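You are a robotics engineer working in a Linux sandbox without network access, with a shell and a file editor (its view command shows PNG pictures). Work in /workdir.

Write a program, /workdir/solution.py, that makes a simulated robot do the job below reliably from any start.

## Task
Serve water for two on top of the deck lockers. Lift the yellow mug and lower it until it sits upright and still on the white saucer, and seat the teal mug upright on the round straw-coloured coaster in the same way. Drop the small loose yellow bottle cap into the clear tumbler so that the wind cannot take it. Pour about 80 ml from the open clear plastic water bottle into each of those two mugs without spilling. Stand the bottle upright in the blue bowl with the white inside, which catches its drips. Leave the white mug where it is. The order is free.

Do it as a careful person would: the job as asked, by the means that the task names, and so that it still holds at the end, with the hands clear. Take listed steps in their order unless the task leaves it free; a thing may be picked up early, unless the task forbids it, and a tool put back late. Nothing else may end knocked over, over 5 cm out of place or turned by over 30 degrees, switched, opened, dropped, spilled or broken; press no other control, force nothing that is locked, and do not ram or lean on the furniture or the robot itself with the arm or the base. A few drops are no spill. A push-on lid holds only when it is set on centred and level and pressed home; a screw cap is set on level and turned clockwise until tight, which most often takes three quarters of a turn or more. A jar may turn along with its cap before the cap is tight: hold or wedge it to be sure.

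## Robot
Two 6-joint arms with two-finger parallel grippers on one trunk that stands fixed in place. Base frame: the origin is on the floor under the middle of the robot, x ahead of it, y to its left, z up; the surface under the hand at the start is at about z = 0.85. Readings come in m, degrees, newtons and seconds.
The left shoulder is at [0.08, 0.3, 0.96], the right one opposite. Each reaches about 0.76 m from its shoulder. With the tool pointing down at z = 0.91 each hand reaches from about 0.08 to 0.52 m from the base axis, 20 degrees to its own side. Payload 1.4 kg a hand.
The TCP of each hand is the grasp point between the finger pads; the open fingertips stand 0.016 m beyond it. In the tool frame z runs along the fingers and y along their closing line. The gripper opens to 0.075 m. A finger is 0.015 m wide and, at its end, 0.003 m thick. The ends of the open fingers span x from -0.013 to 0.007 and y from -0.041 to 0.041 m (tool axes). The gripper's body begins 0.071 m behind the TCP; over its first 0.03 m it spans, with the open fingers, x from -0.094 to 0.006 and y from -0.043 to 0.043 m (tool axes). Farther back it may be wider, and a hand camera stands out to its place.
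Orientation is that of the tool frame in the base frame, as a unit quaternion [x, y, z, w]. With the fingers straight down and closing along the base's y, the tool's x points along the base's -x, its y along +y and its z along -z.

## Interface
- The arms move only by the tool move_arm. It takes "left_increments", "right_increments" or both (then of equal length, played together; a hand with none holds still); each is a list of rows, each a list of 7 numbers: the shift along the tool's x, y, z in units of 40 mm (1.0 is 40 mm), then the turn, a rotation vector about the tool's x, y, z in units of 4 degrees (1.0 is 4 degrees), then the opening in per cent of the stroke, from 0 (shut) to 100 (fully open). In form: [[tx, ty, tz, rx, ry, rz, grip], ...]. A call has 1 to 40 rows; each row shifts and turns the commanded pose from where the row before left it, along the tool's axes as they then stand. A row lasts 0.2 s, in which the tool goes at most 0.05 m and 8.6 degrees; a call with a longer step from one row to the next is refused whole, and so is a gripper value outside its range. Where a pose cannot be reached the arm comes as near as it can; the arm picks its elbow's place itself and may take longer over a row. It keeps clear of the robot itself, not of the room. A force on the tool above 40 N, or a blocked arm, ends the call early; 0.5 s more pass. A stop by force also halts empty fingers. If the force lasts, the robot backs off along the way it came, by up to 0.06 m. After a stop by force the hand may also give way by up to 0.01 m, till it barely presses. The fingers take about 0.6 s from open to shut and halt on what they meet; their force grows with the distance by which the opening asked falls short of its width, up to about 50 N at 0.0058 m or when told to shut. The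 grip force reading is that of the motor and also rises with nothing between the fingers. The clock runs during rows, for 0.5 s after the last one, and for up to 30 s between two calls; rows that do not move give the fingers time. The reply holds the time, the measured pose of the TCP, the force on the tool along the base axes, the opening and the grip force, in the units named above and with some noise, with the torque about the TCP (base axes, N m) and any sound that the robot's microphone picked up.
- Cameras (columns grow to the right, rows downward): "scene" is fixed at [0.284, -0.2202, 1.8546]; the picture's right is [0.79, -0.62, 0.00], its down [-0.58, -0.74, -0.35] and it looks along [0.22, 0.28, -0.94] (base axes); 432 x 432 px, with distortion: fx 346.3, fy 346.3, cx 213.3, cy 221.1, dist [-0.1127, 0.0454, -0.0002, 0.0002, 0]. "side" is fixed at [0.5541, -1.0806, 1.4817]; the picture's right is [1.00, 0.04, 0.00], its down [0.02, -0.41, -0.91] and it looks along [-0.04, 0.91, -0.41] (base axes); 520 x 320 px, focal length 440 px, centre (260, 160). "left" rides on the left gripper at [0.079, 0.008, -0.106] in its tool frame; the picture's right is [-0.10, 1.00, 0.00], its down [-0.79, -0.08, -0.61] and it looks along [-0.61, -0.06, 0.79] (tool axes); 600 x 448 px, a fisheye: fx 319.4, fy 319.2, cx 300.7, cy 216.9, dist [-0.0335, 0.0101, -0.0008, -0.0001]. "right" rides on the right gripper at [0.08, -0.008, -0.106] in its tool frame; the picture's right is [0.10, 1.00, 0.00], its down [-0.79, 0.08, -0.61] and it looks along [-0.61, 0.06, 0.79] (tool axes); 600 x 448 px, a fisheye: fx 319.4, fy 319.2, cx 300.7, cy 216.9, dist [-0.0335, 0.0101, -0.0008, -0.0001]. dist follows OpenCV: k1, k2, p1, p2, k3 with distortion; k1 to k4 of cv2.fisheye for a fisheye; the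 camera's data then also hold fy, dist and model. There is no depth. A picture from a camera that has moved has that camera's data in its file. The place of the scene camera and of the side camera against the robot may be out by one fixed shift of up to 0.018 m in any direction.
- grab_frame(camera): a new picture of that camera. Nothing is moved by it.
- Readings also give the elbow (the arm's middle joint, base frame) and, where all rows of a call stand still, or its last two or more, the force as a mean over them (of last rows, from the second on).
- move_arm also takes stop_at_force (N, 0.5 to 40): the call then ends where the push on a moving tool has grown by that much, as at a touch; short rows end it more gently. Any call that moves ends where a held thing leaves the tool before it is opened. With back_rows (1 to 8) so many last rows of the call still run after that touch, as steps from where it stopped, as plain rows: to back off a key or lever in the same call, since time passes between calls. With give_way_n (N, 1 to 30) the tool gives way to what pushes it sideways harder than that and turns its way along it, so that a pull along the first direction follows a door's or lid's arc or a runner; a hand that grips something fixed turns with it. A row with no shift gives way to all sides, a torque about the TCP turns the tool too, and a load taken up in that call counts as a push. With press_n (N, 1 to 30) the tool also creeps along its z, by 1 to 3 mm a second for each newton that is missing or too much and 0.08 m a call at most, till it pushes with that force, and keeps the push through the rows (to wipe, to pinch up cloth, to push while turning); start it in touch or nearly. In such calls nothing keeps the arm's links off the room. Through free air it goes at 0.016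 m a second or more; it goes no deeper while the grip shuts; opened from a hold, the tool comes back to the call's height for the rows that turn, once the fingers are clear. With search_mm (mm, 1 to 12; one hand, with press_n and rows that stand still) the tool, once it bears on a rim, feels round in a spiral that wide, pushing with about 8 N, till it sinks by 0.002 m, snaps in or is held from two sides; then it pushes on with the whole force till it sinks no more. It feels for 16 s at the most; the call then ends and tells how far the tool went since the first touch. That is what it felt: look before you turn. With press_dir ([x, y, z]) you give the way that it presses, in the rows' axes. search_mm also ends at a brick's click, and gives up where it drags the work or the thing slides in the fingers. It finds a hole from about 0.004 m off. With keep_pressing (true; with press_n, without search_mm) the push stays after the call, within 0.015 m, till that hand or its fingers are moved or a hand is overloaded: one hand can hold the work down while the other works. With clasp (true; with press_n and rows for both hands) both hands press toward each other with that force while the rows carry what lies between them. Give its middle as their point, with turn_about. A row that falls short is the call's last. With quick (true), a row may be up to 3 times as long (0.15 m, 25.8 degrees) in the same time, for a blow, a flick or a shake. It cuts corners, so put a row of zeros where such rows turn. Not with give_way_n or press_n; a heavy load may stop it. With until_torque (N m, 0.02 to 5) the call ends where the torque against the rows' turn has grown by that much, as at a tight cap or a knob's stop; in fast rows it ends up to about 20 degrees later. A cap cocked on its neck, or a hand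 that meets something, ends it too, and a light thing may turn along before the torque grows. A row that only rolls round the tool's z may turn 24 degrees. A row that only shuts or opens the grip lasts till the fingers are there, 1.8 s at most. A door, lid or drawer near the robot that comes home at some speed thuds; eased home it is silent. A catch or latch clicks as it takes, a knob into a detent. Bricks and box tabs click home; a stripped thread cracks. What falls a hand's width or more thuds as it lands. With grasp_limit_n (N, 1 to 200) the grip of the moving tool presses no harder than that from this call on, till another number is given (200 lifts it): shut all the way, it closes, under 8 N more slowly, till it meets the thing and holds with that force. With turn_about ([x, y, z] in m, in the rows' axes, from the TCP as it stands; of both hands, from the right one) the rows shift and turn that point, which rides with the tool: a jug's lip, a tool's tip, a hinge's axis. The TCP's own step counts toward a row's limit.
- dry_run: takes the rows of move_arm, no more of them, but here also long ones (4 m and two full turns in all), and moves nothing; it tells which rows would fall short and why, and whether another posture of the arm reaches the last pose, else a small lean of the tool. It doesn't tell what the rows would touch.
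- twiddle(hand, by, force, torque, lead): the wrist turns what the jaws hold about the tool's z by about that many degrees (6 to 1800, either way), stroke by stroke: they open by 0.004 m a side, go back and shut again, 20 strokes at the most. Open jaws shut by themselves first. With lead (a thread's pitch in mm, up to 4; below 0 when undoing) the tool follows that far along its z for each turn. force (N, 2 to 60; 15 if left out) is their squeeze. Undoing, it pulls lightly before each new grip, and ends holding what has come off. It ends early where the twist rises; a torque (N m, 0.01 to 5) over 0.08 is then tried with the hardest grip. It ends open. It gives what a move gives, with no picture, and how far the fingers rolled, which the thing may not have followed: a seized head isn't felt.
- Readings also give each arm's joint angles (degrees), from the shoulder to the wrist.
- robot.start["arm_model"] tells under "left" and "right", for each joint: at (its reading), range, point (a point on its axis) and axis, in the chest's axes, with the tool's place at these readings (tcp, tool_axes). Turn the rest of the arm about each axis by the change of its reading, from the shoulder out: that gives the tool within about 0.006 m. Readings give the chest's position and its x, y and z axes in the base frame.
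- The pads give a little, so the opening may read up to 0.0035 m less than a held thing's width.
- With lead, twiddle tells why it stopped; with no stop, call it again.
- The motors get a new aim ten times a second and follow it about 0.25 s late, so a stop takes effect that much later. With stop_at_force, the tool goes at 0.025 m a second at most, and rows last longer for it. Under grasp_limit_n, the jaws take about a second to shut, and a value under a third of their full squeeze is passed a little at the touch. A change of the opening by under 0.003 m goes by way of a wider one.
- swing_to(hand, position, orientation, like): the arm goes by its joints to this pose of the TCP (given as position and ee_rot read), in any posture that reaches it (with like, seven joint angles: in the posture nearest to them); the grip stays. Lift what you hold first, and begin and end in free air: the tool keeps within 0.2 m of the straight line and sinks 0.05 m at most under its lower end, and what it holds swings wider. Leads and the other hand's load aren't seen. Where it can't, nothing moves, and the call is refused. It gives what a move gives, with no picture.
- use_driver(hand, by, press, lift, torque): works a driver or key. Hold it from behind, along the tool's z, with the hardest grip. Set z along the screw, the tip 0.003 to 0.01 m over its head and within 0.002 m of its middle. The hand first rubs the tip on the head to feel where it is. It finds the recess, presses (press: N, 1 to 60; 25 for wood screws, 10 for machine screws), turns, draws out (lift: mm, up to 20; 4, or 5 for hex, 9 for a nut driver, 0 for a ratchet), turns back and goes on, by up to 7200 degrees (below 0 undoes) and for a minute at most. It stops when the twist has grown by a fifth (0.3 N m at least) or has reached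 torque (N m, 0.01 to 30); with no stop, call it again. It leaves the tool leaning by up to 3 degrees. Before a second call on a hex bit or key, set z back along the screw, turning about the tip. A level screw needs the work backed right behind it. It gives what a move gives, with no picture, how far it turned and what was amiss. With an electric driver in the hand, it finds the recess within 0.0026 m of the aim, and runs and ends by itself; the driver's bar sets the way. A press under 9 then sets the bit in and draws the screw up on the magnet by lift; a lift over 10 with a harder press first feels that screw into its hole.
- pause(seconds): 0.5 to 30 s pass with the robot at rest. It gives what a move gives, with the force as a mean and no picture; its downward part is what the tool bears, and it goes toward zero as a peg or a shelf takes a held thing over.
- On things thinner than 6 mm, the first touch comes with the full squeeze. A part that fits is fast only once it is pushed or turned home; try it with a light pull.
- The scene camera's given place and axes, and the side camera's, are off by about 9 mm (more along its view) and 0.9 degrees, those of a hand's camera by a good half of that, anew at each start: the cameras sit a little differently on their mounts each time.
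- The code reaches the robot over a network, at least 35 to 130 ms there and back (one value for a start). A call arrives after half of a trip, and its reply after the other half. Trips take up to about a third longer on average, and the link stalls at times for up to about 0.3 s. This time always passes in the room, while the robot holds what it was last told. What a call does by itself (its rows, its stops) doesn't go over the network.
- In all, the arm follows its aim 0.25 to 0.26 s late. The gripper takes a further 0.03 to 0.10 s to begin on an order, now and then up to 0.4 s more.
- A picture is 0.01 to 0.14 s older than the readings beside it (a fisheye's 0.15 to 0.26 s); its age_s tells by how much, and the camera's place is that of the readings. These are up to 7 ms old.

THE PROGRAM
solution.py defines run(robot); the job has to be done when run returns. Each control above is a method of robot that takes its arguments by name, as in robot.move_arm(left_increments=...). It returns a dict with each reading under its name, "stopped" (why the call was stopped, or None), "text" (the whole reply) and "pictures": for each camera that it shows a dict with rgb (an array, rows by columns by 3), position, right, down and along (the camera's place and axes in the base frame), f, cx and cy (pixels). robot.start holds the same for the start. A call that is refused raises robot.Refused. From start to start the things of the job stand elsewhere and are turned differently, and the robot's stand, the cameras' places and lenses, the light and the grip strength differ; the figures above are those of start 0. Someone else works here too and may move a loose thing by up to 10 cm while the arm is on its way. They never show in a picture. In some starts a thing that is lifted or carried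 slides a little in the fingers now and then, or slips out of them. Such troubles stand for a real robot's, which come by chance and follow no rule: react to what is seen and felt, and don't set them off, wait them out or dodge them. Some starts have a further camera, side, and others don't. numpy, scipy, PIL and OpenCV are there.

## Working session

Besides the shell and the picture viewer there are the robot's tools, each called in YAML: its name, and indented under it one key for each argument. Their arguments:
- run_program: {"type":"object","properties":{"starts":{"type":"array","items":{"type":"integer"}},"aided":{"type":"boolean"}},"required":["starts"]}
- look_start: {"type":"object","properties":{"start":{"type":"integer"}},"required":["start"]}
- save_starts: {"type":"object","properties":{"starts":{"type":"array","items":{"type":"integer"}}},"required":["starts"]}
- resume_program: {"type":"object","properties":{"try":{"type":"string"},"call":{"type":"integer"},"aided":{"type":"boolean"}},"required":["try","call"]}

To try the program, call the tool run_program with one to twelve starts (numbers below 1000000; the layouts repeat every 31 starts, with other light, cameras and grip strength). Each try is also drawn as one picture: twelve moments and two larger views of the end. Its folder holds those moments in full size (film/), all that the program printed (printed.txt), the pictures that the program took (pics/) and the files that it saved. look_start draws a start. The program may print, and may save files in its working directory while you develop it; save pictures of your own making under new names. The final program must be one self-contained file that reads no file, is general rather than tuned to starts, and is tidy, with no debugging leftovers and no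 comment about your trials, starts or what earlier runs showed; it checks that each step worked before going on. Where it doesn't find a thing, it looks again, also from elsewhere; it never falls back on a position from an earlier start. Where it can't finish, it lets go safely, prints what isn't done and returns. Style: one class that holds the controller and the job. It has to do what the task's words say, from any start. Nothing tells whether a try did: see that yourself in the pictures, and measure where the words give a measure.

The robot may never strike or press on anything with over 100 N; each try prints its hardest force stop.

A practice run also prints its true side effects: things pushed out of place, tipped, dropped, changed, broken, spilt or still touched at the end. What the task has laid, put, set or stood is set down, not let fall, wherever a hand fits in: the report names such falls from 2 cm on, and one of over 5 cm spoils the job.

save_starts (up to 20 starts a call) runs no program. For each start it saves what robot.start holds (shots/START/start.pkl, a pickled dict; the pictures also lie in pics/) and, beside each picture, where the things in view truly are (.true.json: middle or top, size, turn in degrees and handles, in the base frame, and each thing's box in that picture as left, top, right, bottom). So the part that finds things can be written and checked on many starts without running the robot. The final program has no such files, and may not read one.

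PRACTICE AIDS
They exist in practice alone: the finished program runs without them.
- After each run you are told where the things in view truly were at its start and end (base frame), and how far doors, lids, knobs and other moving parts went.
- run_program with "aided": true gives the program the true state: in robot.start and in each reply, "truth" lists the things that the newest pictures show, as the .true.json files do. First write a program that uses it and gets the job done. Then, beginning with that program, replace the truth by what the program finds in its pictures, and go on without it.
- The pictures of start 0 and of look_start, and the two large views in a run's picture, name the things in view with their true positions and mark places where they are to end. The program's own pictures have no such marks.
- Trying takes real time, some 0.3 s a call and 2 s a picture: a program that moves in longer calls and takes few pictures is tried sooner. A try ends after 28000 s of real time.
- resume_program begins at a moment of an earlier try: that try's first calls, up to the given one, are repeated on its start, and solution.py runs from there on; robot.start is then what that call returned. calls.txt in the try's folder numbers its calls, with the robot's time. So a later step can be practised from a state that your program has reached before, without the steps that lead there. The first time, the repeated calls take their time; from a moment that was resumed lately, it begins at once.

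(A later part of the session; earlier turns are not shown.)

```bash
cd /workdir && cat src/c_see.py
```

```text
    # ------------------------------------------------------------------ pictures

    def start_filter(self):
        """One Gaussian state: the things' feet, the fixed cameras' errors, each arm's joint offsets, backlash
        and shift, and how each hand's load lies in it."""
        arm = np.r_[np.array([1, 1.5, 2, 2, 2, 2.5, 0.3, 0.3, 0.4, 1.2, 1, 1]) * DEG, [0.008] * 3]
        spreads = {name: np.array([1.0, 1.0, 1e-4]) for name in OUTLINES}
        spreads.update({name: np.r_[[0.014] * 3, [1.0 * DEG] * 3] for name in self.fixed})
        spreads.update({hand: arm for hand in SIDE})
        spreads.update({(hand, "load"): np.ones(6) for hand in SIDE})
        ends = np.cumsum([len(spread) for spread in spreads.values()])
        self.slot = {name: slice(end - len(spreads[name]), end) for name, end in zip(spreads, ends)}
        self.spread = np.concatenate(list(spreads.values()))
        self.state, self.covariance = np.zeros(ends[-1]), np.diag(self.spread ** 2)
        self.known, self.handle, self.votes, self.mount, self.seen_at = [], {}, {}, {}, {}
        for hand in SIDE:
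            picture, (position, axes) = self.robot.start["pictures"][hand], self.reading(hand)
            self.mount[hand] = [(picture["position"] - position) @ axes, axes.T @ self.picture_axes(picture)]
            self.seen_at[hand] = self.read_joints(hand)

    def restart(self, key, values, spreads):
        slot = self.slot[key]
        self.state[slot] = values
        self.covariance[slot, :] = self.covariance[:, slot] = 0
        self.covariance[slot, slot] = np.diag(np.square(spreads))

    def foot(self, name):
        return self.state[self.slot[name]].copy()

    def put(self, name, foot, spread=0.01):
        """Starts tracking a standing thing afresh at this place."""
        self.restart(name, foot, [spread, spread, 0.001 if foot[2] > TOP + 0.001 else 1e-4])
        self.votes.pop(name, None)
        if name not in self.known:
            self.known.append(name)

    def forget(self, name):
        if name in self.known:
            self.known.remove(name)

    @staticmethod
    def picture_axes(picture):
        return Rotation.from_matrix(np.array([picture["right"], picture["down"], picture["along"]]).T).as_matrix()

    def snap(self, camera):
        """Takes a picture and notes how the robot stood in it."""
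        picture = self.robot.grab_frame(camera=camera)["pictures"][camera]
        view = dict(picture, camera=camera, maps={}, image=picture["rgb"].astype(np.float32),
                    joints={hand: self.read_joints(hand) for hand in SIDE},
                    widths={hand: self.reply[hand + "_width"] for hand in SIDE})
        self.place_camera(view)
        return view

    def camera_frame(self, view):
        camera = view["camera"]
        if camera in SIDE:
            position, axes = self.true_frame(camera, view["joints"][camera])
            return position + axes @ self.mount[camera][0], axes @ self.mount[camera][1]
        error = self.state[self.slot[camera]]
        return view["position"] + error[:3], Rotation.from_rotvec(error[3:]).as_matrix() @ self.picture_axes(view)

    def place_camera(self, view):
        view["eye"], view["axes"] = self.camera_frame(view)

    def twist(self, frame, keys, pivot):
        """How a frame shifts and turns about a pivot with these parts of the state: 6 by the state's size."""
        origin, axes = frame()
        jacobian = np.zeros((6, len(self.state)))
        for index in np.r_[tuple(self.slot[key] for key in keys)]:
            self.state[index] += 1e-5
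            moved, turned = frame()
            self.state[index] -= 1e-5
            change = turned @ axes.T
            jacobian[:, index] = np.r_[moved + change @ (pivot - origin) - pivot, change[[2, 0, 1], [1, 2, 0]]] / 1e-5
        return jacobian

    def twists(self, view, names):
        """For each thing, how it moves against the camera with the state."""
        camera = self.twist(lambda: self.camera_frame(view), [view["camera"]], view["eye"])
        return {name: self.twist(lambda: self.thing_frame(name, view["joints"]),
                                 [hand, (hand, "load")] if hand else [name], view["eye"]) - camera
                for name, hand in zip(names, map(self.holder, names))}

    @staticmethod
    def lens(view, rays):
        """Pixels of rays given in the camera's axes."""
        x, y, z = np.moveaxis(rays, -1, 0)
        k = [float(value) for value in view.get("dist", np.zeros(5))]
        if view.get("model") == "fisheye":
            radius = np.hypot(x, y) + 1e-9
            angle = np.minimum(np.arctan2(radius, z), 1.7)
            square = angle * angle
            scale = angle * (1 + square * (k[0] + square * (k[1] + square * (k[2] + square * k[3])))) / radius
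            u, v = x * scale, y * scale
        else:
            depth = np.maximum(z, 1e-3)
            x, y = np.clip(x / depth, -2, 2), np.clip(y / depth, -2, 2)
            square = x * x + y * y
            scale = 1 + square * (k[0] + square * (k[1] + square * k[4]))
            u = x * scale + 2 * k[2] * x * y + k[3] * (square + 2 * x * x)
            v = y * scale + k[2] * (square + 2 * y * y) + 2 * k[3] * x * y
        return np.stack([view["cx"] + view["f"] * u, view["cy"] + view.get("fy", view["f"]) * v], -1)

    def project(self, view, points):
        return self.lens(view, (points - view["eye"]) @ view["axes"])

    @staticmethod
    def sample(image, pixels, outside=np.nan):
        flat = pixels.reshape(-1, 2).astype(np.float32)
        padded = np.concatenate([flat, np.zeros((1024 - len(flat) % 1024, 2), np.float32)]).reshape(-1, 1024, 2)
        values = cv2.remap(image, padded, None, cv2.INTER_LINEAR, borderValue=[outside] * 4)
        return values.reshape((-1,) + image.shape[2:])[:len(flat)].reshape(pixels.shape[:-1] + image.shape[2:])

    @staticmethod
    def channel(view, name):
        """A colour channel, in units of a clear edge."""
        if name not in view["maps"]:
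            weights, step = CHANNELS[name]
            view["maps"][name] = cv2.GaussianBlur(view["image"] @ np.float32(weights) / step, (0, 0), 0.7)
        return view["maps"][name]

    def holder(self, name):
        return next((hand for hand in SIDE if self.held[hand] == name), None)

    def loads(self):
        return [name for name in self.held.values() if name]

    def load_frame(self, hand):
        """The foot and axes of a hand's load, in the tool's axes."""
        values = self.state[self.slot[hand, "load"]]
        return values[:3].copy(), Rotation.from_rotvec(values[3:]).as_matrix()

    def thing_frame(self, name, joints=None):
        """A thing's foot and axes, whether it stands or is held."""
        hand = self.holder(name)
        if not hand:
            return self.foot(name), np.eye(3)
        (position, axes), (foot, lie) = self.true_frame(hand, joints and joints[hand]), self.load_frame(hand)
        return position + axes @ foot, axes @ lie

    def hull_points(self, name):
        """Points whose convex hulls make up a thing, in its own axes."""
        circle = self.heading(np.linspace(0, 2 * np.pi, 20, endpoint=False))
        parts = [np.concatenate([circle * radius + UP * z for z in (0, height / 2, height)])
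                 for radius, height in BODIES[name]]
        if name == "bowl":
            parts[0][:20] *= 0.6
        if name in self.handle:
            parts.append(HANDLE[:, :1] * self.heading(self.handle[name]) + HANDLE[:, 1:] * UP)
        return parts

    def free_mask(self, view, name=None, foot=None):
        """Where the picture may show this thing: not the robot, nor things that stand before it."""
        mask = np.ones(view["image"].shape[:2], np.float32)

        def cover(points, border):
            hull = cv2.convexHull(np.clip(self.project(view, points), -3000, 3000).astype(np.int32))
            cv2.fillConvexPoly(mask, hull, 0)
            cv2.polylines(mask, [hull], True, 0, 2 * border)

        for hand in SIDE:
            position, axes = self.true_frame(hand, view["joints"][hand])
            if hand == view["camera"]:
                for finger in np.split(self.both_fingers(FINGER_HULL, view["widths"][hand]), 2):
                    between = [finger + k * (corner - finger) for corner in finger for k in (0.33, 0.67, 1)]
                    cover(position + np.concatenate(between) @ axes.T, 4)
                for edge in np.arange(-0.05, 0.05, 0.02):
                    plate = [(x, y, z) for x in (0.008, -0.1) for y in (edge, edge + 0.02) for z in (-0.058, -0.1)]
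                    cover(position + np.array(plate) @ axes.T, 4)
                cv2.circle(mask, (int(view["cx"]), int(view["cy"])), int(1.02 * view["f"]) + 100, 0, 200)
                continue
            spheres = np.concatenate([self.both_fingers(FINGER, view["widths"][hand]), PALM])
            centres, radii = self.forward(hand, view["joints"][hand], links=True)
            centres = np.concatenate([centres, position + spheres[:, :3] @ axes.T])
            for centre, radius in zip(centres, np.r_[radii, spheres[:, 3]]):
                if (centre - view["eye"]) @ view["axes"][:, 2] > radius:
                    cover(centre + BALL * (radius + 0.008), 1)
        for other in self.known + self.loads():
            there, axes = self.thing_frame(other, view["joints"])
            if other == name or (there - view["eye"]) @ view["axes"][:, 2] < 0:
                continue
            if foot is None or self.hides(other, there, name, foot, view["eye"]):
                for part in self.hull_points(other):
                    cover(there + part @ axes.T, 2)
        return mask

    def hides(self, other, there, name, foot, eye):
        """Whether another thing is the one in front where the two overlap in a picture."""
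        if self.holder(other) or self.holder(name):
            return bool(self.holder(other))
        if other in ("saucer", "coaster", "cap"):
            return False
        if name in ("saucer", "coaster"):
            return True
        if np.hypot(*(there - foot)[:2]) < 0.03:
            return other == "bowl" or name == "bowl"
        return np.hypot(*(there - eye)[:2]) < np.hypot(*(foot - eye)[:2])

    def outline(self, name, eye, axes):
        """A thing's edges as seen from eyes (..., 3), all relative to its foot.  For each feature: points,
        tangents, outward normals, which points show, the channel and its sign."""
        eye = (eye @ axes)[..., None, :]
        facing, distance = np.arctan2(eye[..., 1], eye[..., 0]), np.hypot(eye[..., 0], eye[..., 1])
        features = []
        for kind, radius, height, channel, sign in OUTLINES[name]:
            flank = np.arccos(np.minimum(1, radius / (distance + 1e-9)))
            if kind == "side":
                height = np.tile(np.linspace(*height, 8), 2)
                radial = self.heading(facing + flank * np.repeat([1, -1], 8))
                tangents, outward, shows = UP + 0 * radial, radial, flank + 0 * height > 0.3
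            else:
                around = np.linspace(-np.pi, np.pi, 32, endpoint=False)
                radial = self.heading(facing + around)
                tangents, rise, near = np.cross(UP, radial), eye[..., 2] - height, np.abs(around) < flank
                shows = {"ring": rise + 0 * around > 0.15 * distance, "top": near != (rise > 0),
                         "foot": near == (rise > 0), "face": np.abs(around) < flank - 0.25}[kind]
                outward = {"top": radial + UP, "foot": radial - UP, "face": 0 * radial - UP}.get(kind, radial)
            points = radial * radius + np.multiply.outer(height, UP)
            normals = self.unit(np.cross(tangents, points - eye))
            normals *= np.sign((normals * outward).sum(-1, keepdims=True))
            if channel in AGAINST_DARK:
                shows = shows & (self.unit(eye - points) @ axes[2] > 0.2)
            features.append((points @ axes.T, tangents @ axes.T, normals @ axes.T, shows, channel, sign))
        return features

    def evidence(self, view, name, feet, mask, reach=0.003, axes=np.eye(3)):
        """For each of these feet: the summed edge evidence and the number of edge points in sight."""
        total = count = 0
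        rays = (feet - view["eye"]).astype(np.float32)
        for points, _, normals, shows, channel, sign in self.outline(name, -rays, axes):
            points = points + rays[..., None, :]
            step = normals * np.maximum(reach, 1.5 * np.linalg.norm(rays, axis=-1) / view["f"])[..., None, None]
            inner, outer = (self.lens(view, np.float32((points + k * step) @ view["axes"])) for k in (-1, 1))
            image = self.channel(view, channel)
            contrast = np.tanh(sign * (self.sample(image, inner) - self.sample(image, outer)))
            shows = shows & np.isfinite(contrast) & (self.sample(mask, (inner + outer) / 2, 0) > 0.5)
            total, count = total + np.where(shows, contrast, 0).sum(-1), count + shows.sum(-1)
        return total, count

    def support(self, view, name, mask=None, reach=0.003):
        """The edge evidence for a thing being where it is believed to be, and its points in sight."""
        foot, axes = self.thing_frame(name, view["joints"])
        return self.evidence(view, name, foot, self.free_mask(view, name, foot) if mask is None else mask, reach, axes)

    def find_edges(self, view, points, tangents, normals, image, width, mask=None):
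        """Looks across an outline for the nearest step down in the image.  Gives the points that found one,
        how their pixels move across the edge as they shift, and how far off they lie."""
        pixels = self.project(view, points)
        slopes = np.stack([self.project(view, points + 1e-5 * axis) - pixels for axis in np.eye(3)], -1) / 1e-5
        along = np.einsum("nij,nj->ni", slopes, tangents)
        across = self.unit(along[:, ::-1] * [1, -1])
        gradients = np.einsum("ni,nij->nj", across, slopes)
        flip = np.sign((gradients * normals).sum(-1, keepdims=True))
        offsets = np.arange(-width - 1.5, width + 1.6, 0.5)
        profiles = self.sample(image, pixels[:, None] + offsets[:, None] * (across * flip)[:, None])
        steps, offsets = np.nan_to_num(profiles[:, :-4] - profiles[:, 4:]), offsets[3:-3]
        peaks = (steps[:, 1:-1] >= steps[:, :-2]) & (steps[:, 1:-1] >= steps[:, 2:])
        merit = np.where(peaks, steps[:, 1:-1], 0) * np.exp(-0.5 * (offsets / width) ** 2)
        best, rows = merit.argmax(1), np.arange(len(points))
        before, peak, after = (steps[rows, best + k] for k in range(3))
        misses = offsets[best] + 0.25 * (before - after) / np.minimum(before - 2 * peak + after, -1e-6)
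        good = (merit[rows, best] > 0.15) & ((points - view["eye"]) @ view["axes"][:, 2] > 0.02)
        if mask is not None:
            good &= self.sample(mask, pixels, 0) > 0.5
        return points[good], (gradients * flip)[good], misses[good]

    def edge_rows(self, view, name, width, mask):
        """All edge measurements of a thing, with their weights."""
        (foot, axes), rows = self.thing_frame(name, view["joints"]), []
        for points, tangents, normals, shows, channel, sign in self.outline(name, view["eye"] - foot, axes):
            points, gradients, misses = self.find_edges(view, foot + points[shows], tangents[shows], normals[shows],
                                                        sign * self.channel(view, channel), width, mask)
            doubt = 0.0015 if name in ("bottle", "tumbler") else 0.0008
            variances = (0.5 ** 2 + doubt ** 2 * (gradients ** 2).sum(-1)) * max(1, len(points) / 6)
            rows.append((points, gradients, misses, 1 / variances))
        return [np.concatenate(column) for column in zip(*rows)]

    @staticmethod
    def robust_step(design, misses, weights, information, drift, width):
        """A Gauss-Newton step that discounts stray edges; drift is how far the prior mean was left."""
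        step = np.zeros(design.shape[1])
        for scale in (1.5, 1.0, 0.6, 0.4, 0.4):
            damped = weights / (1 + ((misses - design @ step) / (scale * width)) ** 2)
            normal = information + design.T @ (design * damped[:, None])
            step = np.linalg.solve(normal, design.T @ (misses * damped) - information @ drift)
        return step, normal

    def age(self, view):
        """Lets old knowledge fade: things creep a little, and an arm's backlash changes as it moves."""
        for name in self.known:
            slot = self.slot[name]
            self.covariance[slot, slot] += np.diag([0.0004 ** 2, 0.0004 ** 2, 0])
        for hand in SIDE:
            travel = np.abs(view["joints"][hand] - self.seen_at[hand]).max()
            keep = 0.97 * np.exp(-travel / (45 * DEG))
            play, load = slice(self.slot[hand].start + 6, self.slot[hand].start + 12), self.slot[hand, "load"]
            self.state[play] *= keep
            self.covariance[play, :] *= keep
            self.covariance[:, play] *= keep
            self.covariance[play, play] += np.diag(self.spread[play] ** 2) * (1 - keep ** 2)
            if self.held[hand]:
                self.covariance[load, load] += self.slide(hand, 0.001, 0.7 * DEG)
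            self.seen_at[hand] = view["joints"][hand]
        self.place_camera(view)

    def slide(self, hand, shift, turn):
        """The covariance of a load's sliding between the pads, and of its turning about the TCP."""
        jacobian = self.twist(lambda: self.load_frame(hand), [(hand, "load")], np.zeros(3))
        back = np.linalg.inv(jacobian[:, self.slot[hand, "load"]])
        return back @ np.diag(np.square([shift, shift / 3, shift, turn / 2, turn, turn / 2])) @ back.T

    def align(self, view, masks):
        """Coarse search for how these things lie against the camera as a whole, within the uncertainty."""
        edges, seen = [], []
        for name, mask in masks.items():
            foot, axes = self.thing_frame(name, view["joints"])
            for points, _, normals, shows, channel, sign in self.outline(name, view["eye"] - foot, axes):
                points = foot + points
                shows = shows & (self.sample(mask, self.project(view, points), 0) > 0.5)
                if shows.any():
                    edges.append((points[shows] - view["eye"], normals[shows], sign * self.channel(view, channel)))
                    seen.append(name)
        if sum(len(rays) for rays, _, _ in edges) < 12:
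            return
        jacobian = np.mean(list(self.twists(view, sorted(set(seen))).values()), axis=0)
        spread = jacobian @ self.covariance @ jacobian.T + np.eye(6) * 1e-10
        root, elite = np.linalg.cholesky(spread), np.zeros((1, 6))
        blur = np.linalg.norm(root.T @ np.r_[np.eye(3), np.cross(np.eye(3), edges[0][0][0])]) / np.sqrt(3)
        for count, width, keep in ((1500, 1.4, 25), (600, 0.6, 15), (400, 0.35, 8), (300, 0.18, 4), (200, 0.08, 1)):
            draws = elite[np.arange(count) % len(elite)] + width * self.random.standard_normal((count, 6))
            draws[:len(elite)] = elite
            moves, scores = draws @ root.T, -0.5 * (draws ** 2).sum(-1)
            turns = Rotation.from_rotvec(moves[:, 3:]).as_matrix().transpose(0, 2, 1) @ view["axes"]
            turns, shifts = np.float32(turns), np.float32(moves[:, None, :3] @ view["axes"])
            for rays, normals, image in edges:
                step = normals * np.clip(0.6 * width * blur, 0.0025, 0.018)
                inner, outer = (self.sample(image, self.lens(view, np.float32(rays + k * step) @ turns + shifts))
                                for k in (-1, 1))
                scores += np.nan_to_num(np.tanh(inner - outer)).sum(-1)
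            elite = draws[np.argsort(-scores)[:keep]]
        self.state += self.covariance @ jacobian.T @ np.linalg.solve(spread, root @ elite[0])
        self.place_camera(view)

    def masks(self, view, names):
        return {name: self.free_mask(view, name, self.thing_frame(name, view["joints"])[0]) for name in names}

    def absorb(self, view):
        """Updates the filter with one new picture."""
        self.age(view)
        prior = self.state.copy()
        for group in [self.known] + [[name] for name in self.loads()]:
            self.align(view, self.masks(view, group))
        self.fit(view, self.known + self.loads(), prior)

    def fit(self, view, names, prior):
        """Fits the state to the edges of those of the named things that show where they are expected."""
        information, masks = np.linalg.inv(self.covariance), self.masks(view, names)
        for name in names:
            total, count = self.support(view, name, masks[name], 0.004)
            if count < 8 or total < 0.35 * count:
                del masks[name]
        if not masks:
            self.state = prior
            return self.place_camera(view)
        twists = self.twists(view, list(masks))
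        for width in (7, 4, 3, 2, 2) if view["camera"] in SIDE else (3, 2, 2):
            blocks = []
            for name, mask in masks.items():
                points, gradients, misses, weights = self.edge_rows(view, name, width, mask)
                design = np.c_[gradients, np.cross(points - view["eye"], gradients)] @ twists[name]
                blocks.append((design, misses, weights))
            step, normal = self.robust_step(*map(np.concatenate, zip(*blocks)), information, self.state - prior, width)
            self.state += step
            self.place_camera(view)
        self.covariance = np.linalg.inv(normal)
        self.covariance = (self.covariance + self.covariance.T) / 2

    def calibrate_mount(self, view):
        """Finds where a hand's camera sits, from the edges of the open fingers.  Tells whether it worked."""
        hand = view["camera"]
        position, axes = self.true_frame(hand, view["joints"][hand])
        opening, steps = view["widths"][hand], np.linspace(0, 1, 4, endpoint=False)[:, None]
        points = (FINGER_EDGES[:, :-1, None] + steps * np.diff(FINGER_EDGES, axis=1)[:, :, None]).reshape(-1, 3)
        tangents = np.repeat(np.diff(FINGER_EDGES, axis=1), len(steps), 1).reshape(-1, 3)
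        outward = np.repeat([[0, -1, 0], [0, 1, 0]], len(points) // 2, 0)
        points = position + self.both_fingers(points, opening) @ axes.T
        tangents, outward = (self.both_fingers(vectors, 0) @ axes.T for vectors in (tangents, outward))
        dark, nominal = -self.channel(view, "red"), self.mount[hand][0].copy()
        shifts = self.random.normal(0, 0.006, (4000, 1, 3))
        inner, outer = (self.sample(dark, self.project(view, points + k * outward - shifts @ axes.T))
                        for k in (-0.002, 0.002))
        self.mount[hand][0] = nominal + shifts[np.nan_to_num(np.tanh(inner - outer)).sum(-1).argmax(), 0]
        for width in (5, 3, 2, 2):
            self.place_camera(view)
            _, gradients, misses = self.find_edges(view, points, tangents, outward, dark, width)
            self.mount[hand][0] += self.robust_step(-gradients @ axes, misses, np.full(len(misses), 0.3),
                                                    np.eye(3) / 0.005 ** 2, self.mount[hand][0] - nominal, width)[0]
        if (np.abs(misses) < 1).sum() < 0.7 * len(points):
            self.mount[hand][0] = nominal
            return False
        return True
```

```bash
cd /workdir && cat src/d_find.py
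```

```text
    # ------------------------------------------------------------------ finding things

    @staticmethod
    def lattice(centre, half, step):
        x, y = np.meshgrid(*(np.arange(-int(size / step), int(size / step) + 1) * step for size in half))
        return centre + np.stack([x.ravel(), y.ravel(), 0 * x.ravel()], -1)

    def resting(self, name, feet):
        """These places at the height at which the thing would rest there, on the lockers or on its seat."""
        feet = np.array(feet)
        feet[..., 2] = TOP
        if name in SEATS and SEATS[name][0] in self.known:
            seat, height = SEATS[name]
            feet[..., 2] += height * (np.linalg.norm((feet - self.foot(seat))[..., :2], axis=-1) < BODIES[seat][0][0])
        return feet

    @staticmethod
    def paired(name, other):
        return any({thing, seat} == {name, other} for thing, (seat, _) in SEATS.items())

    def match(self, views, name, feet, masks, reach):
        """How well a thing would fit the pictures at each of these feet: up to 1, and 0 where it is unseen."""
        total, count = np.sum([self.evidence(view, name, feet, mask, reach) for view, mask in zip(views, masks)], 0)
        return total / (count + 4 * len(OUTLINES[name]) + 6)

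    def search(self, name, views, centre, half):
        """The best vacant place for a thing within a rectangle, and its match."""
        masks = [self.free_mask(view, name) for view in views]
        feet = self.lattice(centre, half, 0.008)
        for other in self.known:
            if other != name and not self.paired(name, other):
                least = min(BODIES[name][0][0], 0.065) + min(BODIES[other][0][0], 0.065) - 0.02
                feet = feet[np.hypot(*(feet - self.foot(other))[:, :2].T) > least]
        feet = self.resting(name, feet)
        best = feet[np.argsort(-self.match(views, name, feet, masks, 0.006))[:12]]
        feet = np.concatenate([self.lattice(foot, (0.006, 0.006), 0.002) for foot in best])
        scores = self.match(views, name, feet, masks, 0.003)
        return feet[scores.argmax()], scores.max()

    def locate(self, name, views, centre=AREA[0], half=AREA[1], least=0.33):
        """Searches for a thing and tracks it from where it is found.  Tells whether it was."""
        foot, score = self.search(name, views, centre, half)
        if score > least:
            self.put(name, foot, 0.02)
            for view in sorted(views, key=lambda view: -(self.agreement([view], name) or 0)):
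                self.place_camera(view)
                self.fit(view, [name], self.state.copy())
        return score > least

    def agreement(self, views, name):
        """The mean edge evidence for a thing being where it is believed to be, or None if too little shows."""
        total, count = np.sum([self.support(view, name) for view in views], 0)
        return total / count if count >= 12 else None

    def doubted(self, views, name):
        agreement = self.agreement(views, name)
        return agreement is not None and agreement < 0.45

    def look(self, *cameras):
        """Takes pictures, updates the filter, and tracks down whatever has been moved or has slid."""
        views = [self.snap(camera) for camera in cameras]
        for view in views:
            self.absorb(view)
        doubted = [name for name in self.known if self.doubted(views, name)]
        if doubted:
            for camera in self.fixed:
                if camera not in cameras:
                    views.append(self.snap(camera))
                    self.absorb(views[-1])
        for name in doubted:
            if self.doubted(views, name) or self.doubted(views[:1], name):
                self.locate(name, views, self.foot(name), (0.13, 0.13), max(0.33, self.agreement(views, name) + 0.05))
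        for view in views:
            name = self.held.get(view["camera"])
            if name and self.doubted([view], name):
                self.refit_load(view)
            for name in MUGS:
                if name in self.known:
                    self.vote_handle(view, name)
        return views

    def refit_load(self, view):
        """Fits a hand's load anew, allowing for a long slide, and keeps the result if it fits better."""
        hand = view["camera"]
        name, slot = self.held[hand], self.slot[hand, "load"]
        before = self.state.copy(), self.covariance.copy(), self.agreement([view], name)
        self.covariance[slot, slot] += self.slide(hand, 0.008, 8 * DEG)
        self.align(view, self.masks(view, [name]))
        self.fit(view, [name], before[0].copy())
        if (self.agreement([view], name) or 0) < before[2] + 0.15:
            self.state, self.covariance = before[:2]
            self.place_camera(view)

    def vote_handle(self, view, name):
        """Gathers evidence for the side on which a mug has its handle, from the colour beside its body."""
        foot, yaws = self.foot(name), np.arange(72) * 5 * DEG
        mask, image = self.free_mask(view, name, foot), self.channel(view, OUTLINES[name][0][3])
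        rim = self.project(view, foot + 0.037 * self.heading(yaws) + 0.086 * UP)
        shows = self.sample(mask, rim, 0) > 0.99
        if shows.sum() < 20 or (self.agreement([view], name) or 0) < 0.35:
            return
        body = self.project(view, foot + self.hull_points(name)[0] * [1.08, 1.08, 1.03])
        cv2.fillConvexPoly(mask, cv2.convexHull(body.astype(np.int32)), 0)
        pixels = self.project(view, foot + HANDLE[:, :1] * self.heading(yaws)[:, None] + HANDLE[:, 1:] * UP)
        colour = self.sample(image, pixels, 0) / max(np.percentile(self.sample(image, rim[shows], 0), 70), 0.3)
        votes = np.clip(3 * (colour - 0.6), -1, 1) * (self.sample(mask, pixels, 0) > 0.5)
        self.votes[name] = 0.9 * self.votes.get(name, 0) + votes.sum(-1)
        self.handle[name] = yaws[sum(np.roll(self.votes[name], k) for k in (-1, 0, 1)).argmax()]
```

```bash
cd /workdir && cat src/e_plan.py
```

```text
    # ------------------------------------------------------------------ planning

    def optimise(self, merit, low, high, count):
        """The best parameters in a box and their merit, by sampling ever closer round the best so far."""
        low, high = np.array(low), np.array(high)
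        draws = self.random.uniform(low, high, (count, len(low)))
        for width in (0.12, 0.06, 0.025):
            elite = draws[np.argsort(-merit(draws))[:12]]
            draws = elite[np.arange(count // 3) % len(elite)]
            draws[len(elite):] += width * (high - low) * self.random.standard_normal(draws[len(elite):].shape)
            draws = draws.clip(low, high)
        merits = merit(draws)
        return draws[merits.argmax()], merits.max()

    def handle_spheres(self, yaw):
        centres = HANDLE[1:5, :1] * self.heading(np.asarray(yaw))[..., None, :] + HANDLE[1:5, 1:] * UP
        return np.concatenate([centres, np.full(centres.shape[:-1] + (1,), 0.011)], -1)

    def hand_spheres(self, opening, name=None, load=None):
        """Spheres round a hand and the thing that it carries, in the tool's axes."""
        spheres = [self.both_fingers(FINGER, opening), PALM]
        if name:
            edge = self.heading(np.arange(8) * np.pi / 4) * (BODIES[name][0][0] - 0.008) + 0.01 * UP
            parts = [np.c_[edge, np.full(8, 0.01)]]
            parts += [[(0, 0, z, radius)] for radius, height in BODIES[name]
                      for z in np.arange(height - radius / 2, radius, -0.03)]
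            parts = np.concatenate(parts + ([self.handle_spheres(self.handle[name])] if name in self.handle else []))
            spheres.append(np.c_[load[0] + parts[:, :3] @ load[1].T, parts[:, 3]])
        return np.concatenate(spheres)

    def own_spheres(self, hand):
        name = self.held[hand]
        return self.hand_spheres(self.reply[hand + "_width"], name, name and self.load_frame(hand))

    def arm_spheres(self, hand, poses, spheres):
        """The spheres round a whole arm at these poses, in the base frame, and the joints' room."""
        joints, room = self.joints_for(hand, poses)
        links, radii = self.forward(hand, joints, links=True)
        centres = np.concatenate([poses[..., None, :3] + spheres[:, :3] @ self.axes(poses).swapaxes(-1, -2), links], -2)
        radii = np.broadcast_to(np.r_[spheres[:, 3], radii][:, None], centres.shape[:-1] + (1,))
        return np.concatenate([centres, radii], -1), room

    def obstacles(self, hand=None, skip=(), gone=()):
        """Upright cylinders (x, y, radius, top) and spheres to keep off.  A skipped mug leaves its handle;
        with a hand, the other arm counts too."""
        names = [name for name in self.known if name not in gone]
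        cylinders = [(*self.foot(name)[:2], radius, self.foot(name)[2] + height)
                     for name in names if name not in skip for radius, height in BODIES[name]]
        balls = [self.handle_spheres(self.handle[name]) + np.r_[self.foot(name), 0]
                 for name in names if name in self.handle]
        if hand:
            other = OTHER[hand]
            balls.append(self.arm_spheres(other, self.true_pose(other), self.own_spheres(other))[0] + [0, 0, 0, 0.01])
        return np.reshape(cylinders, (-1, 4)), np.concatenate(balls + [np.zeros((0, 4))])

    def gaps(self, spheres, obstacles):
        """The least distance of each set of spheres from the obstacles, the lockers and the railing."""
        x, y, z, radius = np.moveaxis(np.float32(spheres), -1, 0)
        railing = max([0.81] + [self.foot(name)[0] + BODIES[name][0][0] + 0.02 for name in self.known])
        gaps = np.minimum(z - TOP + 0.005, railing - x)
        for cx, cy, size, top in np.float32(obstacles[0]):
            out, over = np.hypot(x - cx, y - cy) - size, z - top
            gaps = np.minimum(gaps, np.where((out > 0) & (over > 0), np.hypot(out, over), np.maximum(out, over)))
        for cx, cy, cz, size in np.float32(obstacles[1]):
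            gaps = np.minimum(gaps, np.sqrt((x - cx) ** 2 + (y - cy) ** 2 + (z - cz) ** 2) - size)
        return (gaps - radius).min(-1)

    def clearance(self, hand, poses, spheres, obstacles):
        """How far the arm keeps from everything at each pose; negative too where a pose is out of reach."""
        spheres, room = self.arm_spheres(hand, poses, spheres)
        gaps = self.gaps(spheres, obstacles)
        return np.where(room > 0, gaps, np.minimum(gaps, 0) + 0.2 * room - 0.005)

    def route(self, hand, goal):
        """Poses along a smooth curve to the goal that keeps clear of everything."""
        start, spheres, obstacles = self.true_pose(hand), self.own_spheres(hand), self.obstacles(hand)
        carrying = self.held[hand] is not None

        def curve(bends, count):
            t = np.linspace(0, 1, count)[:, None]
            return start + t * (goal - start) + 3 * t * (1 - t) * ((1 - t) * bends[..., :1, :] + t * bends[..., 1:, :])

        def costs(bends):
            poses = curve(bends, 25)
            gaps = self.clearance(hand, poses, spheres, obstacles)
            steps = np.linalg.norm(np.diff(poses, axis=-2) * SCALE, axis=-1)
            danger = np.maximum(0.03 - gaps, 0) ** 2 + 0.1 * np.maximum(0.005 - gaps, 0)
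            height = carrying * np.maximum(poses[..., 1:, 2] - min(start[2], goal[2]), 0)
            return (steps * (1 + 15 * height) + (steps + 0.004) * 8000 * (danger[..., 1:] + danger[..., :-1])).sum(-1)

        elite = np.zeros((1, 2, 6))
        span = np.clip(np.linalg.norm((goal - start) * SCALE), 0.08, 0.3)
        spread = span * np.array([0.35, 0.35, 0.35, 1.2, 0 if carrying else 1.2, 0])
        if self.clearance(hand, curve(elite[0], 40), spheres, obstacles).min() < 0.028:
            for width in (1, 0.7, 0.45, 0.25, 0.12):
                bends = elite[np.arange(120) % len(elite)] + width * spread * self.random.standard_normal((120, 2, 6))
                bends[:len(elite)] = elite
                elite = bends[np.argsort(costs(bends))[:6]]
        poses = curve(elite[0], 80)
        gaps = self.clearance(hand, poses, spheres, obstacles)
        if gaps.min() < min(0.006, gaps[0] - 0.003, gaps[-1] - 0.003) or gaps[-1] < -0.004:
            raise RuntimeError(f"the {hand} arm has no free way")
        return poses

    def polar(self, hand, azimuth, radius, height, pitch, yaw=0, roll=0):
        """A pose given from the arm's base, in degrees that count outward."""
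        angles = np.array([azimuth + yaw, 0, roll]) * SIDE[hand] * DEG + [0, pitch * DEG, 0]
        place = BASE * [1, SIDE[hand], 0] + radius * self.heading(np.array(azimuth * SIDE[hand] * DEG)) + height * UP
        return np.r_[place, angles]

    @staticmethod
    def bearing(hand, place):
        return np.arctan2(place[1] - BASE[1] * SIDE[hand], place[0] - BASE[0])

    def grasp_poses(self, name, foot, grasps):
        """The pose of each grasp (azimuth, pitch, variant), and the step back from it into free air.
        A mug is pinched at its rim, on the side that the variant's sign gives."""
        azimuth, pitch, variant = np.moveaxis(grasps, -1, 0)
        ahead, angles = self.heading(azimuth), np.stack([azimuth, pitch, 0 * pitch], -1)
        apex = self.axes(np.concatenate([ahead, angles], -1)) @ APEX
        if name == "bottle":
            position, back = foot + 0.004 * ahead + (0.113 + 0.008 * variant[..., None]) * UP, -0.07 * ahead
        elif name == "cap":
            position, back = foot + 0.002 * ahead + 0.001 * UP - apex, 0.035 * UP + 0 * ahead
        else:
            slope = np.tan(pitch)[..., None]
            depth = np.minimum(0.021, 0.04 * slope)
            chord = depth / slope + np.minimum(depth / np.tan(pitch[..., None] + 42 * DEG), 0)
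            wall = 0.0355 * np.sign(variant[..., None]) * np.cross(UP, ahead)
            position, back = foot + wall + chord / 2 * ahead + (0.088 - depth) * UP - apex, (depth + 0.02) * UP
        return np.concatenate([position, angles], -1), np.concatenate([back, 0 * back], -1)

    def contact_clearance(self, hand, name, foot, grasps, obstacles):
        """The clearance of grasps on a thing at this foot, from the step back to the hold and with it lifted."""
        poses, back = self.grasp_poses(name, foot, grasps)
        farther = np.r_[0.01 * self.heading(self.bearing(hand, foot)) + 0.035 * UP, 0, 0, 0]
        poses = np.stack([poses + (name == "cap") * back / 2, poses + back, poses + farther])
        return self.clearance(hand, poses, self.hand_spheres(GRIPS[name].opening), obstacles).min(0)

    def goal_clearance(self, hand, name, goal, grasps, turns, obstacles):
        """The same where the thing has been carried to the goal and turned."""
        gaps = self.contact_clearance(hand, name, goal, grasps + np.multiply.outer(turns, [1, 0, 0]), obstacles)
        if name in self.handle:
            handles = self.handle_spheres(self.handle[name] + turns) + np.r_[goal, 0]
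            gaps = np.minimum(gaps, self.gaps(handles, obstacles) + 0.005)
        return gaps

    def plan_grasp(self, name, goal):
        """The hand and grasp that suit best both where a thing stands and where it is to go; or None."""
        foot, grip, options = self.foot(name), GRIPS[name], []
        here = self.obstacles(skip=[name])
        there = self.obstacles(skip=["tumbler"] * (name == "cap"), gone=[name])
        for hand in ["right"] if name == "bottle" else SIDE:
            offset = np.array([self.bearing(hand, foot), 0, 0])

            def gaps(draws):
                grasps = draws[..., :3] + offset
                turns = self.bearing(hand, goal) + draws[..., 3] - grasps[..., 0]
                return np.minimum(self.contact_clearance(hand, name, foot, grasps, here),
                                  self.goal_clearance(hand, name, goal, grasps, turns, there))

            def merit(draws):
                free = gaps(draws)
                return (120 * np.minimum(free, 0.008) + 25 * np.minimum(free, 0.022) - 0.15 * draws[:, 0] ** 2
                        - 0.15 * draws[:, 3] ** 2 - 2 * np.abs(draws[:, 1] - grip.pitches[1] * DEG))

            best, score = self.optimise(merit, [-1.2, grip.pitches[0] * DEG, -1, -1.2],
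                                        [1.2, grip.pitches[2] * DEG, 1, 1.2], 900)
            if gaps(best) > 0:
                options.append((score, hand, best[:3] + offset))
        return max(options, key=lambda option: option[0])[1:] if options else None

    def carry_poses(self, load, foot, azimuths, tilts=np.eye(3)):
        """The poses at which a load has its foot there and is upright, with the tool at these azimuths; tilts
        turn it further about the foot."""
        spin = np.asarray(azimuths) - np.arctan2(load[1][2, 1], load[1][2, 0])
        axes = tilts @ self.turn(2, spin) @ load[1].T
        return self.as_pose(foot - axes @ load[0], axes)

    def plan_placing(self, hand, goal):
        """The tool's best azimuth for setting its load down at the goal, and the clearance there."""
        name, load = self.held[hand], self.load_frame(hand)
        yaws = np.arange(-70, 71, 2) * DEG
        azimuths = self.bearing(hand, goal) + yaws
        poses = self.carry_poses(load, goal, azimuths)
        back = self.grasp_poses(name, goal, poses[:, 3:])[1]
        obstacles = self.obstacles(skip=[SEATS[name][0]] * (name == "cap"))
        gaps = self.clearance(hand, np.stack([poses, poses + back]), self.hand_spheres(GRIPS[name].opening), obstacles)
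        poses[:, 2] += self.hover_height(name, goal)
        above = self.clearance(hand, poses, self.own_spheres(hand), obstacles)
        gaps = np.minimum(gaps.min(0), above + 0.003)
        best = np.argmax(np.minimum(gaps, 0.025) - 0.004 * yaws ** 2)
        return azimuths[best], gaps[best]

    def hover_height(self, name, goal):
        """How high over the goal a load must be to clear the rim of its seat."""
        seat = SEATS[name][0]
        on_seat = seat in self.known and np.hypot(*(goal - self.foot(seat))[:2]) < 0.03
        return TOP + on_seat * BODIES[seat][0][1] + 0.027 - goal[2]

    def pour_poses(self, load, foot, pours, tilts):
        """The right hand's poses for pours (azimuth, direction, drop) into a mug at this foot, at these tilts."""
        azimuth, direction, drop = (column[..., None] for column in np.moveaxis(pours, -1, 0))
        toward, sine, cosine = self.heading(direction), np.sin(tilts)[:, None], np.cos(tilts)[:, None]
        height = drop[..., None] + np.maximum(0.088, 0.213 * cosine + 0.018 * sine)
        lip = foot + height * UP - np.interp(tilts, [0, 40 * DEG], [0.1, 0.012])[:, None] * toward
        base = lip - 0.213 * (sine * toward + cosine * UP) - 0.012 * (cosine * toward - sine * UP)
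        turns = self.turn(2, direction) @ self.turn(1, tilts) @ self.turn(2, -direction)
        return self.carry_poses(load, base, azimuth, turns)

    def plan_pour(self, name, foot, load, margin):
        """The best pour into a mug at this foot, and a pose from which the left hand can watch it; or None."""
        tilts, spheres = np.array([0, 14, 28, 42, 55, 66, 80, 94]) * DEG, self.hand_spheres(0.06, "bottle", load)
        here = np.hypot(*(foot - self.foot(name))[:2]) < 0.03
        obstacles = self.obstacles(skip=[name], gone=["bottle"] + [name] * (not here))
        bearing = self.bearing("right", foot)
        farther = np.r_[margin * self.heading(bearing), 0, 0, 0]

        def pours(draws):
            return draws @ [[1, 1, 0], [0, 1, 0], [0, 0, 1]] + [bearing, bearing + np.pi / 2, 0]

        def gaps(draws):
            poses = self.pour_poses(load, foot, pours(draws), tilts)
            room = np.minimum(self.joints_for("right", poses + farther)[1], 0)
            return np.where(room < 0, 0.2 * room, self.clearance("right", poses, spheres, obstacles)).min(-1)

        def merit(draws):
            return 100 * np.minimum(gaps(draws), 0.022) - 25 * draws[:, 2] - draws[:, :2] ** 2 @ [0.2, 0.6]

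        best = self.optimise(merit, [-65 * DEG, -45 * DEG, 0.035], [25 * DEG, 25 * DEG, 0.08], 360)[0]
        if gaps(best) < margin * 0.8:
            return None
        arm = self.arm_spheres("right", self.pour_poses(load, foot, pours(best), tilts), spheres)[0]
        watch = self.plan_view("left", foot + 0.07 * UP, (50, 56, 64), 0.22, arm, obstacles, 0.012 + margin)
        return None if watch is None else (pours(best), watch)

    def plan_view(self, hand, target, elevations, distance, arm, obstacles, margin):
        """A pose whose camera sees the target from about this far and this high (least, best, most), clear of
        and not blinded by the other arm's spheres at each of its poses; or None."""
        obstacles = obstacles[0], np.concatenate([obstacles[1], arm.reshape(-1, 4)])

        def assess(draws):
            azimuth, elevation, reach, spin, across, up = np.moveaxis(draws, -1, 0)
            sight = self.turn(2, self.bearing(hand, target) + azimuth) @ self.turn(1, elevation + np.pi / 2)
            axes = sight @ self.turn(2, spin) @ self.turn(1, -across) @ self.turn(0, -up) @ self.mount[hand][1].T
            ray = -reach[..., None] * sight[..., 2]
            poses = self.as_pose(target + ray - axes @ self.mount[hand][0], axes)
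            line = target + np.linspace(0.3, 1, 8)[:, None] * ray[..., None, :]
            blind = self.gaps(np.insert(line, 3, 0.0, -1), (np.zeros((0, 4)), arm[-1]))
            steep = 0.1 * (70 * DEG - poses[..., 4]) + 0.05
            room = np.minimum(self.joints_for(hand, poses)[1] - 2 * DEG, 0)
            gaps = self.clearance(hand, poses, self.hand_spheres(STROKE), obstacles)
            return poses, np.minimum(np.minimum(gaps, blind + 0.015), steep) + room

        def merit(draws):
            return (60 * np.minimum(assess(draws)[1], 0.045) - 8 * np.abs(draws[:, 2] - distance)
                    - 3 * np.abs(draws[:, 1] - elevations[1] * DEG) - 0.5 * draws[:, 4] ** 2)

        best = self.optimise(merit, [-1.2, elevations[0] * DEG, 0.85 * distance, -0.6, -0.65, 0.26],
                             [1.2, elevations[2] * DEG, 1.5 * distance, 3.8, 0.65, 0.44], 900)[0]
        pose, gap = assess(best)
        return pose if gap > margin else None

    def free_spots(self, name, near):
        """Vacant places amid the things where this one could stand, the nearest first."""
        feet = np.array([self.foot(other) for other in self.known])
        low, high = feet.min(0), feet.max(0)
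        spots = self.lattice((low + high) / 2 * [1, 1, 0] + TOP * UP, (high - low)[:2] / 2 - 0.015, 0.025)
        body = np.c_[spots + 0.045 * UP, np.full(len(spots), BODIES[name][0][0])][:, None]
        cylinders, balls = self.obstacles(gone=[name])
        cylinders[:, 3] = 2
        room = self.gaps(body + [0, 0, 0.02, 0], (cylinders, balls))
        order = np.argsort(np.linalg.norm(spots - near, axis=-1) - 4 * np.minimum(room, 0.03))
        return spots[order][room[order] > 0.012]
```

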